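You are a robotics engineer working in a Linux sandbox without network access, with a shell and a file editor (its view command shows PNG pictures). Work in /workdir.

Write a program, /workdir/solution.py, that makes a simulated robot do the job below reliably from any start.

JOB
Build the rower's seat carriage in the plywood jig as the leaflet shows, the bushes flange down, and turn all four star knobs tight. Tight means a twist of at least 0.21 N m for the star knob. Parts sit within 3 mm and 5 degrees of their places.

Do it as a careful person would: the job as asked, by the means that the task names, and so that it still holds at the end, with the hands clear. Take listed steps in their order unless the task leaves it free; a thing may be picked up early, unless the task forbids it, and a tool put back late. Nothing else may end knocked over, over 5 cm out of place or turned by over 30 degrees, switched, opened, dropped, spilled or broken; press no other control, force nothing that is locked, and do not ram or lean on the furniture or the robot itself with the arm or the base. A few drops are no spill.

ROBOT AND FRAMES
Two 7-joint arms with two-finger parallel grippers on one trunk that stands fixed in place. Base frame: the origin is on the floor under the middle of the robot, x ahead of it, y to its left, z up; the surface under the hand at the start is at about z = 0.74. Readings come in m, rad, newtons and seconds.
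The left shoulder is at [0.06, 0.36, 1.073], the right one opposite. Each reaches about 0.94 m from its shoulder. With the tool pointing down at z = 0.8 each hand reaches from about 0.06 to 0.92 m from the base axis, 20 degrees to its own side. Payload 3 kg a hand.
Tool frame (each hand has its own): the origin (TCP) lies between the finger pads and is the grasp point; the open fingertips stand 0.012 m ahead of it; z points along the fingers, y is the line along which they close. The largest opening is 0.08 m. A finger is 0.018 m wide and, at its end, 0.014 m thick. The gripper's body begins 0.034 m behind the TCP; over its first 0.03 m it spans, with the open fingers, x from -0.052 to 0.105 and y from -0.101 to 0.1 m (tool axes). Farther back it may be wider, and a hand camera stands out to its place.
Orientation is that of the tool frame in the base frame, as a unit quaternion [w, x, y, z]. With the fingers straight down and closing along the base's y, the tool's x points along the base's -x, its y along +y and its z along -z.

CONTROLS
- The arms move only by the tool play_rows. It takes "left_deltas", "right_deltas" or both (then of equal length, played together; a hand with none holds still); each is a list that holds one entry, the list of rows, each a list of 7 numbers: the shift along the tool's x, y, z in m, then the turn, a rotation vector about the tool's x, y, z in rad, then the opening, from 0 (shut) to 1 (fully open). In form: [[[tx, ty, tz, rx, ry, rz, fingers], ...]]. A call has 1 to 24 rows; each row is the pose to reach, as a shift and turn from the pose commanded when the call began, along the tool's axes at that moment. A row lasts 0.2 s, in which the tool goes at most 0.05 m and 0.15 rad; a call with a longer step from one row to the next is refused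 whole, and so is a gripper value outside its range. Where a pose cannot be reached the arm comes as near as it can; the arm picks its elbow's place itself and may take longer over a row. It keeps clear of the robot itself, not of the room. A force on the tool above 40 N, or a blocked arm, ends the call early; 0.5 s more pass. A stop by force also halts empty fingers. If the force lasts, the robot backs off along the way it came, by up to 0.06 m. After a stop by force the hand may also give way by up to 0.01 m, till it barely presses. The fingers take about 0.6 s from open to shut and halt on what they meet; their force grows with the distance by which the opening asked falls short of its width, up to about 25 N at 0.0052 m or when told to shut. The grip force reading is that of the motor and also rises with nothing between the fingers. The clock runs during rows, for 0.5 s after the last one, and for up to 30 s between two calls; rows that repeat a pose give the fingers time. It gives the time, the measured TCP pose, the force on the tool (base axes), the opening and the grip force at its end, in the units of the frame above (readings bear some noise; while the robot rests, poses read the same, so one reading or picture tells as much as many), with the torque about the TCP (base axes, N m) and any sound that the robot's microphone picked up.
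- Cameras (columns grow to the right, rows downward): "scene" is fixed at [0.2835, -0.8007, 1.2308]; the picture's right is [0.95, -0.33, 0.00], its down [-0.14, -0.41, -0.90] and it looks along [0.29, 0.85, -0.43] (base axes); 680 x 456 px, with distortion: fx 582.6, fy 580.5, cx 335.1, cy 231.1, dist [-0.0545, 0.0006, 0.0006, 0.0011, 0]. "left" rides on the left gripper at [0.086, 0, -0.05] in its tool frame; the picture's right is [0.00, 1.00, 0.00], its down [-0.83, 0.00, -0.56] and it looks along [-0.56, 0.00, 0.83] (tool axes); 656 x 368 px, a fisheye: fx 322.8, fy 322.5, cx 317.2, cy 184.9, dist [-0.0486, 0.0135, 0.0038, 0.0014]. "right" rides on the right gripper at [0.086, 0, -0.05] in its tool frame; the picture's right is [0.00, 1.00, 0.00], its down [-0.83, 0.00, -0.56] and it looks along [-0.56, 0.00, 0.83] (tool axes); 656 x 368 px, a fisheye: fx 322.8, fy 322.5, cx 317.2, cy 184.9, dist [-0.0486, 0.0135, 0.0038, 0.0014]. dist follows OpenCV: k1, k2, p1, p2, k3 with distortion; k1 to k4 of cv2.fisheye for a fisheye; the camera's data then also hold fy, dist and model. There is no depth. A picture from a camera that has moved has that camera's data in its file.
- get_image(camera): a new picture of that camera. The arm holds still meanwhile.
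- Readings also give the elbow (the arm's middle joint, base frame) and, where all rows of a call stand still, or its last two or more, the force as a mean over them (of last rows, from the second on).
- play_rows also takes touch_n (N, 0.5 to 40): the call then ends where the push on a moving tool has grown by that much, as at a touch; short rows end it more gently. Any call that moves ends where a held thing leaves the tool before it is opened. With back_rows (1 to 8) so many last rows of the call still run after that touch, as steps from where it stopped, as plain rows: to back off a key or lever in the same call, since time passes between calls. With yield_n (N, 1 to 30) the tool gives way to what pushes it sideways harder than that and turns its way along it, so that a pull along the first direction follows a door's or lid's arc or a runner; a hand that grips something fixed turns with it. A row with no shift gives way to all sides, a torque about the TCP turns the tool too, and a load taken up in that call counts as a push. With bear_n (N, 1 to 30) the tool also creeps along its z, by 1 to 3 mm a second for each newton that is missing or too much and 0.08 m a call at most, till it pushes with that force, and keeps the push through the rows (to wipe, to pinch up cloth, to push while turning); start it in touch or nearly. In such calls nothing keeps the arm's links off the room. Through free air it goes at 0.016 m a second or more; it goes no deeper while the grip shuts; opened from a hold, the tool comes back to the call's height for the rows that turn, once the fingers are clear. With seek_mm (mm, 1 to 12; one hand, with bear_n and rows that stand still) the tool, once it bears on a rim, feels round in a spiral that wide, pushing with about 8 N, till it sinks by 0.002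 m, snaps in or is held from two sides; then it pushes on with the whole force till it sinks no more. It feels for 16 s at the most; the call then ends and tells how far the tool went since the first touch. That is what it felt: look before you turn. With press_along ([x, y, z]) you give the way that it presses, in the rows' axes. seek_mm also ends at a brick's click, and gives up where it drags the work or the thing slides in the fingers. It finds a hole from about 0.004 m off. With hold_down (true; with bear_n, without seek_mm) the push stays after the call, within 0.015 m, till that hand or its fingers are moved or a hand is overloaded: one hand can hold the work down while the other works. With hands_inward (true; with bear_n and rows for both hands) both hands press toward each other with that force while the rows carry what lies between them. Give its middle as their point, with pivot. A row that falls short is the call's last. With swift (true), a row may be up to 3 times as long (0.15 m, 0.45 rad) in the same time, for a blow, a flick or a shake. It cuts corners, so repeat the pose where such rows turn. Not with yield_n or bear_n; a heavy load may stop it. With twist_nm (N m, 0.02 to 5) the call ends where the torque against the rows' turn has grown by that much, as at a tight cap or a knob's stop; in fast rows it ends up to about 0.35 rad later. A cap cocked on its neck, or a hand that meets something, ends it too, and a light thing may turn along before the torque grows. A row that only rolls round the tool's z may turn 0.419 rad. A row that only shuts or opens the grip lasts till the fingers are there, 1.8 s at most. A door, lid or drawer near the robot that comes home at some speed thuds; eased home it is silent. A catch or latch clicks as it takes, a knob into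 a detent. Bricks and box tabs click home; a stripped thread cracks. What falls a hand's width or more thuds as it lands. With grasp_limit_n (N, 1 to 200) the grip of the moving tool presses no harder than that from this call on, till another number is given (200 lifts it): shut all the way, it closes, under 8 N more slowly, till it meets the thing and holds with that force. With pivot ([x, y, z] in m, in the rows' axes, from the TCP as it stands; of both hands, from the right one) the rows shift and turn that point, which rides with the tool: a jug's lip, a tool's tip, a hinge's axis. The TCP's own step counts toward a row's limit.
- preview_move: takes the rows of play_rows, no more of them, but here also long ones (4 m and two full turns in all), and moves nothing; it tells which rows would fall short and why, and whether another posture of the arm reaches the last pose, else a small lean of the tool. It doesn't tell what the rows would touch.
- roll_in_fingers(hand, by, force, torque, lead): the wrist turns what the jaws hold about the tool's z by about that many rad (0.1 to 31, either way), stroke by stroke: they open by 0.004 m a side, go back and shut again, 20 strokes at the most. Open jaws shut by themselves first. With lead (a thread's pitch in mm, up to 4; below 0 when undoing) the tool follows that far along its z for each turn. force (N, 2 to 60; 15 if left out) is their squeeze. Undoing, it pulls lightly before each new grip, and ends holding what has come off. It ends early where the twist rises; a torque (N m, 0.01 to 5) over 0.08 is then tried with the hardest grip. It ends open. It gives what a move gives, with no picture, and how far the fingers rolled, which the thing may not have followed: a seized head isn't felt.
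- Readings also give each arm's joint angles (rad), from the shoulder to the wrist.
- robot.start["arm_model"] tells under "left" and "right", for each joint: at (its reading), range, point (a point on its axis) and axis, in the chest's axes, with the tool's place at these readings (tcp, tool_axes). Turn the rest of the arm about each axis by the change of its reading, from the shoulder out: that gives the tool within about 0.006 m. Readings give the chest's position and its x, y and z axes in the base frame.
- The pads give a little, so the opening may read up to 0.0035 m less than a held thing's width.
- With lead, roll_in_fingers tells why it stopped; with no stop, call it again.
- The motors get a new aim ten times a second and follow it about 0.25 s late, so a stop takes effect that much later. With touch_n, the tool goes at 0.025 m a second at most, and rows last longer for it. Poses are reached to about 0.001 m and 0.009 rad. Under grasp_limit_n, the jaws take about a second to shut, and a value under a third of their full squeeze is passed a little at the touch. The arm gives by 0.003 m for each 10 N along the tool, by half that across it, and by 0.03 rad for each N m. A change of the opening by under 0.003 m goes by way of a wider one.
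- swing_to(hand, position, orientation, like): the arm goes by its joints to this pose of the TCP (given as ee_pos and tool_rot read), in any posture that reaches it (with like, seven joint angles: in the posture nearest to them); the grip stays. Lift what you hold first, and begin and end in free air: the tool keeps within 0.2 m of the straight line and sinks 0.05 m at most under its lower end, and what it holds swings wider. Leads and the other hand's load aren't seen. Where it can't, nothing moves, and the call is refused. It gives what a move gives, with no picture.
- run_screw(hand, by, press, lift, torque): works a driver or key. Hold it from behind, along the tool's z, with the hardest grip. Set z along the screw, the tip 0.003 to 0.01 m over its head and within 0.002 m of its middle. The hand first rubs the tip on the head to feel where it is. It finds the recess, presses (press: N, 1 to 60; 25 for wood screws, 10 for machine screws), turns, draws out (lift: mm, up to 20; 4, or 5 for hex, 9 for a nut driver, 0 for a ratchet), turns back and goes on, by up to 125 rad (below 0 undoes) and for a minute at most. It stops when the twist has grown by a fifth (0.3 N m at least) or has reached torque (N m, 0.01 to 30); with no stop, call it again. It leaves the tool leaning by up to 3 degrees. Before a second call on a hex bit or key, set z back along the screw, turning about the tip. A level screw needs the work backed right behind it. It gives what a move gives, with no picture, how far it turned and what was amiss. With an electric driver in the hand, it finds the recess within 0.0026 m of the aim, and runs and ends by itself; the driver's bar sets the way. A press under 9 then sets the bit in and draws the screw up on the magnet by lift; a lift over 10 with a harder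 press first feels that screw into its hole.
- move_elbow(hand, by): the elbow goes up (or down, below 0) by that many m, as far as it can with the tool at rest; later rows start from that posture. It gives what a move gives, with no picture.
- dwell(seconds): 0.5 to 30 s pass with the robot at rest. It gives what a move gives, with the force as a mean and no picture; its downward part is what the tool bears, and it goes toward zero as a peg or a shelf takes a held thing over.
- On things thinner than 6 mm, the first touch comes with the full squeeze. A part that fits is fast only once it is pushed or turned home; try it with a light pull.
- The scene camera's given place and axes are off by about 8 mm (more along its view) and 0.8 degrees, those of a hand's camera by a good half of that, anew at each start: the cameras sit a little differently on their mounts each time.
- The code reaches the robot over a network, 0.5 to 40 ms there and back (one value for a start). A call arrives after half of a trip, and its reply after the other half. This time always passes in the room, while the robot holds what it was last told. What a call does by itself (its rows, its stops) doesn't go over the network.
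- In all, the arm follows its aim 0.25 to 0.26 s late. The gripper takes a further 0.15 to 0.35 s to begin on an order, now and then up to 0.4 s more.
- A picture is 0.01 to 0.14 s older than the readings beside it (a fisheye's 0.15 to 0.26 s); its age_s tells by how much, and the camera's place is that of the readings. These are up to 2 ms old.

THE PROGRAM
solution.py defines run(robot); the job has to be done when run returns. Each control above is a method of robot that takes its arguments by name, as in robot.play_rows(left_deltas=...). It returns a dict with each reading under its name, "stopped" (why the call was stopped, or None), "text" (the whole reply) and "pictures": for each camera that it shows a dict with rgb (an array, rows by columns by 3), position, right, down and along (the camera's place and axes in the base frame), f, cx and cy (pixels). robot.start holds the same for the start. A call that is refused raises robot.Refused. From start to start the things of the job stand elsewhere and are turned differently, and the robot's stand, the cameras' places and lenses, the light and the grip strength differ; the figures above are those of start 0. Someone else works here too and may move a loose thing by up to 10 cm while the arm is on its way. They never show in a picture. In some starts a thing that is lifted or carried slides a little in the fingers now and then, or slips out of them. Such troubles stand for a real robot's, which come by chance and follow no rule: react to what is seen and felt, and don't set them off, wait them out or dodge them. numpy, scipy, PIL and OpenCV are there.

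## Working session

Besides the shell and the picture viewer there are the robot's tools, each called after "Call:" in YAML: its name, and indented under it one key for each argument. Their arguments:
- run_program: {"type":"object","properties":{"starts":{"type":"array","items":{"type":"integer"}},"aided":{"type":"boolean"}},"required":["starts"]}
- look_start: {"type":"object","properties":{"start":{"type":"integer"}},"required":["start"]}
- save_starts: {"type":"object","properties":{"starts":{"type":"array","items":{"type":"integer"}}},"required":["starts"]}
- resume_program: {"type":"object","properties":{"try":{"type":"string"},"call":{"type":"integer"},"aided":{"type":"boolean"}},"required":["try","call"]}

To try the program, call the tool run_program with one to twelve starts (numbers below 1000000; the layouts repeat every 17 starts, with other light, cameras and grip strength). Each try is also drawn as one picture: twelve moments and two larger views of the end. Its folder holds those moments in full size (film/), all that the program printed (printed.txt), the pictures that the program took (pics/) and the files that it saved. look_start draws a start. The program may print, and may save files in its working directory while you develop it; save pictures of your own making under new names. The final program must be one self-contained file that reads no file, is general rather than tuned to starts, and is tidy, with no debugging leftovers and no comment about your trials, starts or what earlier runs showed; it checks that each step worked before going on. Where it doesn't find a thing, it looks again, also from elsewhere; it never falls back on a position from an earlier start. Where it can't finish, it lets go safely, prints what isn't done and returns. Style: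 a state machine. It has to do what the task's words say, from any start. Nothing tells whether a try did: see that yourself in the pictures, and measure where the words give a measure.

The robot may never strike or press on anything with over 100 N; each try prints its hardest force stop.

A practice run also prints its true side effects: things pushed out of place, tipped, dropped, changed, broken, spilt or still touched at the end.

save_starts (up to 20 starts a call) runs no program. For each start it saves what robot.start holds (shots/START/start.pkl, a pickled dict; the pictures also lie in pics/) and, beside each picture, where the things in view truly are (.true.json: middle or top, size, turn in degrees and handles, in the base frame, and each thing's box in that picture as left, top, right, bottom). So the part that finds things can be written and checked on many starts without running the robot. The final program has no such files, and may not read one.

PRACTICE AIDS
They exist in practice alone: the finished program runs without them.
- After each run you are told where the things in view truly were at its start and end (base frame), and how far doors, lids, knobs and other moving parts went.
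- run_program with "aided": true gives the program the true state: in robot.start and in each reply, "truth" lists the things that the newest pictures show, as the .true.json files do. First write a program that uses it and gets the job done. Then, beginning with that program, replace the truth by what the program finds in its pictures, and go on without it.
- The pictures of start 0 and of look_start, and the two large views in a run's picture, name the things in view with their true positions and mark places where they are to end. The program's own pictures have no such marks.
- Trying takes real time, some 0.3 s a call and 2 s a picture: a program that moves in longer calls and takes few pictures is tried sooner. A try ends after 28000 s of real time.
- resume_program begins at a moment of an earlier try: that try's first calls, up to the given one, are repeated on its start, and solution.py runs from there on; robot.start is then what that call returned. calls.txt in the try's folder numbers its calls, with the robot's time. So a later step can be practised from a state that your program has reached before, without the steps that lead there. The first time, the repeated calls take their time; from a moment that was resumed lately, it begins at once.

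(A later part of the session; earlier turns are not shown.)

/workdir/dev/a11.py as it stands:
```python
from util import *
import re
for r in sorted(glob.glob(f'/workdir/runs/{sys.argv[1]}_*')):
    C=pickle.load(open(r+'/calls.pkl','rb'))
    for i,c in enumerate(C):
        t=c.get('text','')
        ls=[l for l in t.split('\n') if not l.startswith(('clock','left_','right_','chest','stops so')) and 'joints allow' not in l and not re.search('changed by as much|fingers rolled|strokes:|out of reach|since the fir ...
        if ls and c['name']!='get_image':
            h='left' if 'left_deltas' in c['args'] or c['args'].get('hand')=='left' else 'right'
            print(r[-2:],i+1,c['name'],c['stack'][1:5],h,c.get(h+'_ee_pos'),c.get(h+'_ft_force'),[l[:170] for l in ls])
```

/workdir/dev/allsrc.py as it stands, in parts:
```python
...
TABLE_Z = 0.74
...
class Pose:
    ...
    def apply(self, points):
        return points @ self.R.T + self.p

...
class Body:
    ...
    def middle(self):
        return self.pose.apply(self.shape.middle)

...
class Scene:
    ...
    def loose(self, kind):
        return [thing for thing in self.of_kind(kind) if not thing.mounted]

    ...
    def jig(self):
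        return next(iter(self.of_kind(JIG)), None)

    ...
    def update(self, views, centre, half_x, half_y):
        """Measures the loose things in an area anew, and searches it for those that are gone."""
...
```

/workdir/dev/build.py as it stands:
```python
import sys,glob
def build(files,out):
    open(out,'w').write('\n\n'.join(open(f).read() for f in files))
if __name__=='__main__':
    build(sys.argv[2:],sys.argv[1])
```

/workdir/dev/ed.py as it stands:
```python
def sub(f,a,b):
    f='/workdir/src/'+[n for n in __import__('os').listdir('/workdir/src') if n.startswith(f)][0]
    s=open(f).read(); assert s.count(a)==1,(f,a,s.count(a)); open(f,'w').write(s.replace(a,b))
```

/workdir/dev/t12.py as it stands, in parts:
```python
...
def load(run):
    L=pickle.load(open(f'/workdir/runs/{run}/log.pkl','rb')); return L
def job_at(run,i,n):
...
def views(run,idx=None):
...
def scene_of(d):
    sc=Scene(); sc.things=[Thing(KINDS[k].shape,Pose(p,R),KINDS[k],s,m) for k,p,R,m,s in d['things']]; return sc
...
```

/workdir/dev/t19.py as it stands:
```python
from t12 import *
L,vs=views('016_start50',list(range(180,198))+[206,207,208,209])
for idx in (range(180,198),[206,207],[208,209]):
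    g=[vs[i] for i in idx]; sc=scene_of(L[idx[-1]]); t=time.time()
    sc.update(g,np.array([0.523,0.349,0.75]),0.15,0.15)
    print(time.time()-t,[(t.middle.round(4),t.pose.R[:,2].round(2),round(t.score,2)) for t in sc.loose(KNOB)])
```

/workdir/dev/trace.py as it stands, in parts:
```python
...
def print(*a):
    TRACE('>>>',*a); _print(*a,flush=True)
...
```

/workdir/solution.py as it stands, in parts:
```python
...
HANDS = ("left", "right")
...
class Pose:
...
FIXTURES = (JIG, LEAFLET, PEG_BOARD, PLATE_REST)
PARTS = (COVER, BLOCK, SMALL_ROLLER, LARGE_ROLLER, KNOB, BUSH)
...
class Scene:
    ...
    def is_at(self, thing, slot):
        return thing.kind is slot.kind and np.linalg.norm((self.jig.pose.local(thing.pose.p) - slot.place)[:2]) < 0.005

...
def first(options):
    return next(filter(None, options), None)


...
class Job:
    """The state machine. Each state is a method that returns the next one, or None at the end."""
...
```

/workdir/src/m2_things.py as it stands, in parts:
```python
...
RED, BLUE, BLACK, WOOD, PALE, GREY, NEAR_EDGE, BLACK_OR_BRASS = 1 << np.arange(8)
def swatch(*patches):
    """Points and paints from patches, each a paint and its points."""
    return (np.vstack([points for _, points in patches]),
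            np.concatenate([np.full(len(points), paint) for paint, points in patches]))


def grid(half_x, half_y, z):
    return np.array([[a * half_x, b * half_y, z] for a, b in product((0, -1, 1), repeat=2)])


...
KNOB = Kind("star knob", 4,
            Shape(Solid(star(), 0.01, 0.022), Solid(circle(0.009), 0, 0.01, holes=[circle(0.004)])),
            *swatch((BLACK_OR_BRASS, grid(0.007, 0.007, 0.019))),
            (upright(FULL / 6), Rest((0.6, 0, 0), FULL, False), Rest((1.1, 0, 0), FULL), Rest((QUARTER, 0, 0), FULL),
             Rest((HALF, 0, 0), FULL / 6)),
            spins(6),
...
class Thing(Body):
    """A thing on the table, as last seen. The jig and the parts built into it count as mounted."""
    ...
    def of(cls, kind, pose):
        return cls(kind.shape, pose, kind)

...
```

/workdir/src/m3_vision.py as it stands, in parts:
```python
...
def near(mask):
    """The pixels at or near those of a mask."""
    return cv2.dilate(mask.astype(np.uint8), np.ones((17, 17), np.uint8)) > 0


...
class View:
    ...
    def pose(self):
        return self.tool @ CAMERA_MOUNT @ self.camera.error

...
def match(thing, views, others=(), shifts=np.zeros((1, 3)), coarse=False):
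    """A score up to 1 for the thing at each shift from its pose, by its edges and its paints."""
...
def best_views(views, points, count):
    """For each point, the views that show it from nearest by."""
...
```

```bash
cd /workdir/dev; python3 - <<'EOF'
from ed import sub
sub('m3','''def near(mask):
    """The pixels at or near those of a mask."""''','''def around(mask):
    """The pixels at or near those of a mask."""''')
sub('m3','''& near(black)''','''& around(black)''')
sub('m3','''NEAR_EDGE * near(np''','''NEAR_EDGE * around(np''')
sub('m4','''            guess.score = match(guess, views + tinted, others)[0]
''','''            sunk = max(0.0, TABLE_Z - 0.003 - guess.bottom)
            guess.score = match(guess, views + tinted, others)[0] - 60 * sunk
''')
EOF
cat > t20.py <<'EOF'
from t12 import *
from itertools import combinations
at=np.array([0.52,0.258,0.751])
for a in (89,111,129,147):
    L,vs=views('019_start69',range(a,a+18)); g=[vs[i] for i in range(a,a+18)]
    sc=scene_of(L[a+17]); t=time.time(); sc.update(g,sc.jig.pose.p+0.015*X,0.36,0.555)
    print(a,f'{time.time()-t:.0f}s',[(t.middle.round(4),t.pose.R[:,2].round(2),round(float(t.score),2)) for t in sc.loose(KNOB)])
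    bv=best_views(g,at[None],4)[0]
    for pair in list(combinations(bv,2))+[[v] for v in bv[:2]]:
        sc=scene_of(L[a+17]); sc.update(list(pair),at,0.03,0.03)
        print('    ',len(pair),[(t.middle.round(4),t.pose.R[:,2].round(2),round(float(t.score),2)) for t in sc.loose(KNOB) if np.linalg.norm(t.middle-at)<0.05])
EOF
python3 t20.py
```

```text
89 29s [(array([0.5613, 0.5218, 0.751 ]), array([0., 0., 1.]), 0.76), (array([0.5196, 0.2576, 0.751 ]), array([ 0.,  0., -1.]), 0.75)]
     2 [(array([0.5196, 0.2575, 0.751 ]), array([ 0.,  0., -1.]), 0.81)]
     2 [(array([0.5195, 0.2577, 0.751 ]), array([ 0.,  0., -1.]), 0.74)]
     2 [(array([0.5195, 0.2576, 0.751 ]), array([ 0.,  0., -1.]), 0.76)]
     2 [(array([0.5198, 0.2574, 0.751 ]), array([ 0.,  0., -1.]), 0.81)]
     2 [(array([0.5197, 0.2575, 0.751 ]), array([ 0.,  0., -1.]), 0.83)]
     2 [(array([0.5197, 0.2576, 0.751 ]), array([ 0.,  0., -1.]), 0.76)]
     1 [(array([0.515 , 0.2565, 0.751 ]), array([0., 0., 1.]), 0.82)]
     1 [(array([0.5219, 0.2562, 0.751 ]), array([0., 0., 1.]), 0.89)]
111 24s [(array([0.5195, 0.2578, 0.751 ]), array([ 0.,  0., -1.]), 0.69)]
     2 [(array([0.5194, 0.2577, 0.751 ]), array([ 0.,  0., -1.]), 0.79)]
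     2 [(array([0.5159, 0.2601, 0.751 ]), array([0., 0., 1.]), 0.68)]
     2 [(array([0.5193, 0.2578, 0.751 ]), array([ 0.,  0., -1.]), 0.71)]
     2 [(array([0.5192, 0.2579, 0.751 ]), array([ 0.,  0., -1.]), 0.72)]
     2 [(array([0.5155, 0.2545, 0.751 ]), array([0., 0., 1.]), 0.68)]
     2 [(array([0.5193, 0.2579, 0.751 ]), array([ 0.,  0., -1.]), 0.64)]
     1 [(array([0.5165, 0.2604, 0.751 ]), array([0., 0., 1.]), 0.77)]
     1 [(array([0.5163, 0.2538, 0.751 ]), array([0., 0., 1.]), 0.83)]
129 24s [(array([0.5197, 0.2576, 0.751 ]), array([ 0.,  0., -1.]), 0.73)]
     2 [(array([0.5198, 0.2573, 0.751 ]), array([ 0.,  0., -1.]), 0.79)]
     2 [(array([0.5194, 0.2576, 0.751 ]), array([ 0.,  0., -1.]), 0.73)]
     2 [(array([0.5196, 0.2576, 0.751 ]), array([ 0.,  0., -1.]), 0.78)]
     2 [(array([0.5198, 0.2573, 0.751 ]), array([ 0.,  0., -1.]), 0.79)]
     2 [(array([0.5198, 0.2575, 0.751 ]), array([ 0.,  0., -1.]), 0.83)]
     2 [(array([0.5197, 0.2577, 0.751 ]), array([ 0.,  0., -1.]), 0.78)]
     1 [(array([0.5153, 0.2557, 0.751 ]), array([0., 0., 1.]), 0.77)]
     1 [(array([0.5215, 0.2546, 0.751 ]), array([0., 0., 1.]), 0.87)]
147 26s [(array([0.5194, 0.2577, 0.751 ]), array([ 0.,  0., -1.]), 0.71)]
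     2 [(array([0.5195, 0.2576, 0.751 ]), array([ 0.,  0., -1.]), 0.74)]
     2 [(array([0.5158, 0.256 , 0.751 ]), array([0., 0., 1.]), 0.69)]
     2 [(array([0.5154, 0.2559, 0.751 ]), array([0., 0., 1.]), 0.69)]
     2 [(array([0.5197, 0.2575, 0.751 ]), array([ 0.,  0., -1.]), 0.7)]
     2 [(array([0.5195, 0.2577, 0.751 ]), array([ 0.,  0., -1.]), 0.67)]
     2 [(array([0.5125, 0.2561, 0.751 ]), array([0., 0., 1.]), 0.72)]
     1 [(array([0.5161, 0.2562, 0.751 ]), array([0., 0., 1.]), 0.83)]
     1 [(array([0.518 , 0.2616, 0.751 ]), array([0., 0., 1.]), 0.66)]
```

```bash
cd /workdir/dev; python3 - <<'EOF'
from ed import sub
sub('m2','''*swatch((BLACK_OR_BRASS, grid(0.007, 0.007, 0.019))),''','''*swatch((BLACK, grid(0.007, 0.007, 0.019))),''')
sub('m2','''        return self.pose.apply(self.kind.swatch[0])
''','''        return self.pose.apply(self.kind.swatch[0])

    @property
    def paints(self):
        """The paints at the swatch's points; a knob that is tipped over may show its boss there."""
        tipped = self.kind is KNOB and self.pose.R[2, 2] < 0.9
        return np.full_like(self.kind.paints, BLACK_OR_BRASS) if tipped else self.kind.paints
''')
sub('m3','''thing.kind.paints[free])''','''thing.paints[free])''')
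sub('m4','''            swatches = np.array([pose.apply(kind.swatch) for pose in poses])
''','''            swatches, paints = np.array([pose.apply(kind.swatch) for pose in poses]), Thing.of(kind, poses[0]).paints
''')
sub('m4','''swatches[0, :1], kind.paints[:1])''','''swatches[0, :1], paints[:1])''')
sub('m4','''swatches[:, None], kind.paints))''','''swatches[:, None], paints))''')
EOF
python3 t20.py > /tmp/a.txt & python3 t19.py; python3 t14.py 015:43:137 016:46:141 016:48:147 016:56:21 | cut -c1-400; wait; cat /tmp/a.txt
```

```text
7.582367420196533 [(array([0.8248, 0.2659, 0.751 ]), array([ 0., -0.,  1.]), np.float64(0.74)), (array([0.518, 0.238, 0.751]), array([ 0., -0.,  1.]), np.float64(0.77)), (array([0.5227, 0.3459, 0.7532]), array([-0.22,  0.86,  0.45]), np.float64(0.62))]
1.0525305271148682 [(array([0.5233, 0.3462, 0.7532]), array([-0.22,  0.86,  0.45]), np.float64(0.79))]
1.4566667079925537 [(array([0.5228, 0.3467, 0.7529]), array([-0.2 ,  0.81,  0.55]), np.float64(0.76))]
015_start43 137 32s [('star knob', [0.662, 0.088, 0.832], [-0.0, 1.0, 0.0], 0.62, [-0.9, -0.5, 0.0])] missing []
     0s star knob [0.4204 0.0399 0.751 ] left mount True m0.012 w0.0285 back 0.0000 tilt0
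016_start46 141 42s [('star knob', [0.646, 0.258, 0.753], [-0.0, 0.89, 0.45], 0.48, [0.2, -0.4, -0.8])] missing []
     0s star knob [0.684 0.562 0.751] left mount True m0.012 w0.0285 back 0.0000 tilt0
016_start48 147 31s [('star knob', [0.577, 0.113, 0.754], [0.0, 1.0, -0.0], 0.64, [0.6, -0.9, 0.3])] missing []
     0s star knob [0.7017 0.3642 0.751 ] left mount True m0.012 w0.0285 back 0.0000 tilt0
016_start56 21 141s [('cover plate', [0.673, -0.278, 0.759], [0.07, 0.08, 0.99], 0.88, [0.5, -0.0, -0.7]), ('seat block', [0.533, 0.35, 0.766], [0.0, 0.0, 1.0], 0.85, [0.2, 0.0, -0.5]), ('small roller', [0.42, -0.085, 0.764], [-0.0, 0.0, 1.0], 0.94, [-0.4, -0.4, 0.4]), ('small roller', [0.736, 0.02, 0.764], [0.0, 0.0, 1.0], 0.92, [-0.5, -0.3, 0.4]), ('large roller', [0.495, -0.084, 0.764], [-0.0, 
     0s bush [0.7437 0.1462 0.766 ] left mount True m0.012 w0.014 back 0.0000 tilt0
89 39s [(array([0.5613, 0.5218, 0.751 ]), array([0., 0., 1.]), 0.76), (array([0.5196, 0.2576, 0.751 ]), array([ 0.,  0., -1.]), 0.75)]
     2 [(array([0.5195, 0.2575, 0.751 ]), array([ 0.,  0., -1.]), 0.81)]
     2 [(array([0.5195, 0.2577, 0.751 ]), array([ 0.,  0., -1.]), 0.74)]
     2 [(array([0.5195, 0.2576, 0.751 ]), array([ 0.,  0., -1.]), 0.76)]
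     2 [(array([0.5198, 0.2574, 0.751 ]), array([ 0.,  0., -1.]), 0.8)]
     2 [(array([0.5197, 0.2574, 0.751 ]), array([ 0.,  0., -1.]), 0.83)]
     2 [(array([0.5197, 0.2576, 0.751 ]), array([ 0.,  0., -1.]), 0.76)]
     1 [(array([0.5176, 0.2574, 0.7529]), array([-0.43, -0.14,  0.89]), 0.83)]
     1 [(array([0.5197, 0.2573, 0.751 ]), array([ 0.,  0., -1.]), 0.88)]
111 32s [(array([0.5195, 0.2578, 0.751 ]), array([ 0.,  0., -1.]), 0.69)]
     2 [(array([0.5194, 0.2577, 0.751 ]), array([ 0.,  0., -1.]), 0.79)]
     2 [(array([0.5194, 0.2579, 0.751 ]), array([ 0.,  0., -1.]), 0.72)]
     2 [(array([0.5193, 0.2578, 0.751 ]), array([ 0.,  0., -1.]), 0.71)]
     2 [(array([0.5192, 0.2579, 0.751 ]), array([ 0.,  0., -1.]), 0.72)]
     2 [(array([0.5192, 0.2577, 0.751 ]), array([ 0.,  0., -1.]), 0.71)]
     2 [(array([0.5193, 0.2579, 0.751 ]), array([ 0.,  0., -1.]), 0.64)]
     1 [(array([0.5193, 0.2578, 0.751 ]), array([ 0.,  0., -1.]), 0.8)]
     1 [(array([0.5193, 0.2578, 0.751 ]), array([ 0.,  0., -1.]), 0.79)]
129 32s [(array([0.5197, 0.2576, 0.751 ]), array([ 0.,  0., -1.]), 0.73)]
     2 [(array([0.5197, 0.2573, 0.751 ]), array([ 0.,  0., -1.]), 0.79)]
     2 [(array([0.5194, 0.2576, 0.751 ]), array([ 0.,  0., -1.]), 0.73)]
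     2 [(array([0.5196, 0.2576, 0.751 ]), array([ 0.,  0., -1.]), 0.78)]
     2 [(array([0.5198, 0.2574, 0.751 ]), array([ 0.,  0., -1.]), 0.79)]
     2 [(array([0.5197, 0.2575, 0.751 ]), array([ 0.,  0., -1.]), 0.83)]
     2 [(array([0.5196, 0.2577, 0.751 ]), array([ 0.,  0., -1.]), 0.77)]
     1 [(array([0.5177, 0.2561, 0.7531]), array([-0.42, -0.2 ,  0.88]), 0.82)]
     1 [(array([0.5199, 0.2571, 0.751 ]), array([ 0.,  0., -1.]), 0.84)]
147 33s [(array([0.5194, 0.2577, 0.751 ]), array([ 0.,  0., -1.]), 0.71)]
     2 [(array([0.5195, 0.2576, 0.751 ]), array([ 0.,  0., -1.]), 0.74)]
     2 [(array([0.5193, 0.2574, 0.751 ]), array([ 0.,  0., -1.]), 0.79)]
     2 [(array([0.5191, 0.2576, 0.751 ]), array([ 0.,  0., -1.]), 0.73)]
     2 [(array([0.5196, 0.2575, 0.751 ]), array([ 0.,  0., -1.]), 0.7)]
     2 [(array([0.5195, 0.2577, 0.751 ]), array([ 0.,  0., -1.]), 0.67)]
     2 [(array([0.5118, 0.258 , 0.754 ]), array([-0.54, -0.18,  0.82]), 0.71)]
     1 [(array([0.5191, 0.2574, 0.751 ]), array([ 0.,  0., -1.]), 0.81)]
     1 [(array([0.5197, 0.2575, 0.751 ]), array([ 0.,  0., -1.]), 0.68)]
```

```bash
cd /workdir/dev; python3 - <<'EOF'
from ed import sub
sub('m2','''self.pose.R[2, 2] < 0.9
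        return np.full''','''self.pose.R[2, 2] < 0.3
        return np.full''')
EOF
cat > mkresume.py <<'EOF'
import sys,pickle,numpy as np
run,i=sys.argv[1],int(sys.argv[2])
L=pickle.load(open(f'/workdir/runs/{run}/log.pkl','rb')); d=L[i]
things=[(k,p.tolist(),R.tolist(),bool(m),float(s)) for k,p,R,m,s in d['things']]
errs={h:[x.tolist() for x in [e for e in L if e['cam']==h][-1]['err']] for h in ('left','right')}
open('/workdir/dev/resume.py','w').write(f'''
def _begin(self):
    K={{k.name:k for k in FIXTURES+PARTS}}
    self.scene.things=[Thing(K[k].shape,Pose(np.array(p),np.array(R)),K[k],s,m) for k,p,R,m,s in {things!r}]
    for a in self.arms: a.camera.error=Pose(*map(np.array,{errs!r}[a.hand]))
    for s in self.slots:
        s.part=first(t for t in self.scene.things if t.mounted and self.scene.is_at(t,s)); s.tight=bool(s.part)
    self.arm=self.arms[HANDS.index({d['cam']!r})]
    return self.survey
Job.find_jig=_begin
''')
print(d['call'],d['cam'],d['stack'])
EOF
python3 mkresume.py 019_start69 111; sed -n 715,722p ../runs/019_start69/calls.txt | cut -c1-140; python3 t20.py | grep -v " -1.\])" ; cd ..; python3 dev/build.py solution.py src/m*.py dev/trace.py dev/resume.py
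```

```text
720 left ['view_from', 'survey', 'attempt', 'run']
715 1454.3 s dwell
716 1454.3 s get_image
717 1455.9 s move_elbow
718 1459.5 s play_rows
719 1460.5 s dwell
720 1460.5 s get_image
721 1462.1 s play_rows
722 1463.1 s dwell
```

Call:
resume_program:
  try: "019_start69"
  call: 720
  aided: true

```text
start 69: the program ran to its end; ended at 1452 s after 100 calls; force stops 4, the hardest at 43 N; side effects: none; picture: runs/020_start69/film.png
truly, at the start (base frame, m): flanged bush middle [0.653, 0.473, 0.775], turned -17.0 degrees; large roller middle [0.459, -0.21, 0.764], turned -127.0 degrees; flanged bush middle [0.706, 0.231, 0.766], turned 95.0 degrees; large roller middle [0.777, 0.044, 0.764], turned -3.0 degrees; flanged bush middle [0.734, 0.169, 0.766], turned 94.0 degrees; small roller middle [0.388, 0.044, 0.764], turned -177.0 degrees; flanged bush middle [0.536, 0.6, 0.766], turned -65.0 degrees; small roller middle [0.415, -0.017, 0.764], turned -21.0 degrees; seat block middle [0.489, 0.306, 0.766], turned 89.0 degrees; cover plate middle [0.703, -0.219, 0.763], turned -62.0 degrees; star knob middle [0.612, 0.348, 0.76], turned -71.0 degrees; star knob middle [0.482, 0.407, 0.751], turned -32.0 degrees; star knob middle [0.562, 0.522, 0.751], turned 105.0 degrees; star knob middle [0.777, 0.269, 0.751], turned 17.0 degrees; axle plate middle [0.607, 0.1, 0.789], turned -90.0 degrees; leaflet middle [0.919, 0.1, 0.873], turned -90.0 degrees
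truly, at the end (base frame, m): flanged bush middle [0.653, 0.473, 0.775], turned -17.0 degrees; large roller middle [0.634, 0.025, 0.788], turned -87.0 degrees; flanged bush middle [0.569, 0.148, 0.788], turned 50.0 degrees; large roller middle [0.777, 0.044, 0.764], turned -3.0 degrees; flanged bush middle [0.634, 0.025, 0.788], turned 106.0 degrees; small roller middle [0.388, 0.044, 0.764], turned -177.0 degrees; flanged bush middle [0.635, 0.175, 0.788], turned -100.0 degrees; small roller middle [0.415, -0.017, 0.764], turned -21.0 degrees; seat block middle [0.489, 0.306, 0.766], turned 90.0 degrees; cover plate middle [0.703, -0.219, 0.763], turned -62.0 degrees; star knob middle [0.612, 0.348, 0.76], turned -71.0 degrees; star knob middle [0.482, 0.407, 0.751], turned -32.0 degrees; star knob middle [0.569, 0.052, 0.829], turned -128.0 degrees; star knob middle [0.653, 0.164, 0.776], turned -68.0 degrees; peg board middle [0.67, 0.395, 0.752], turned -90.0 degrees
The seat carriage is built.
end 722 1451.6 troubles 0
```

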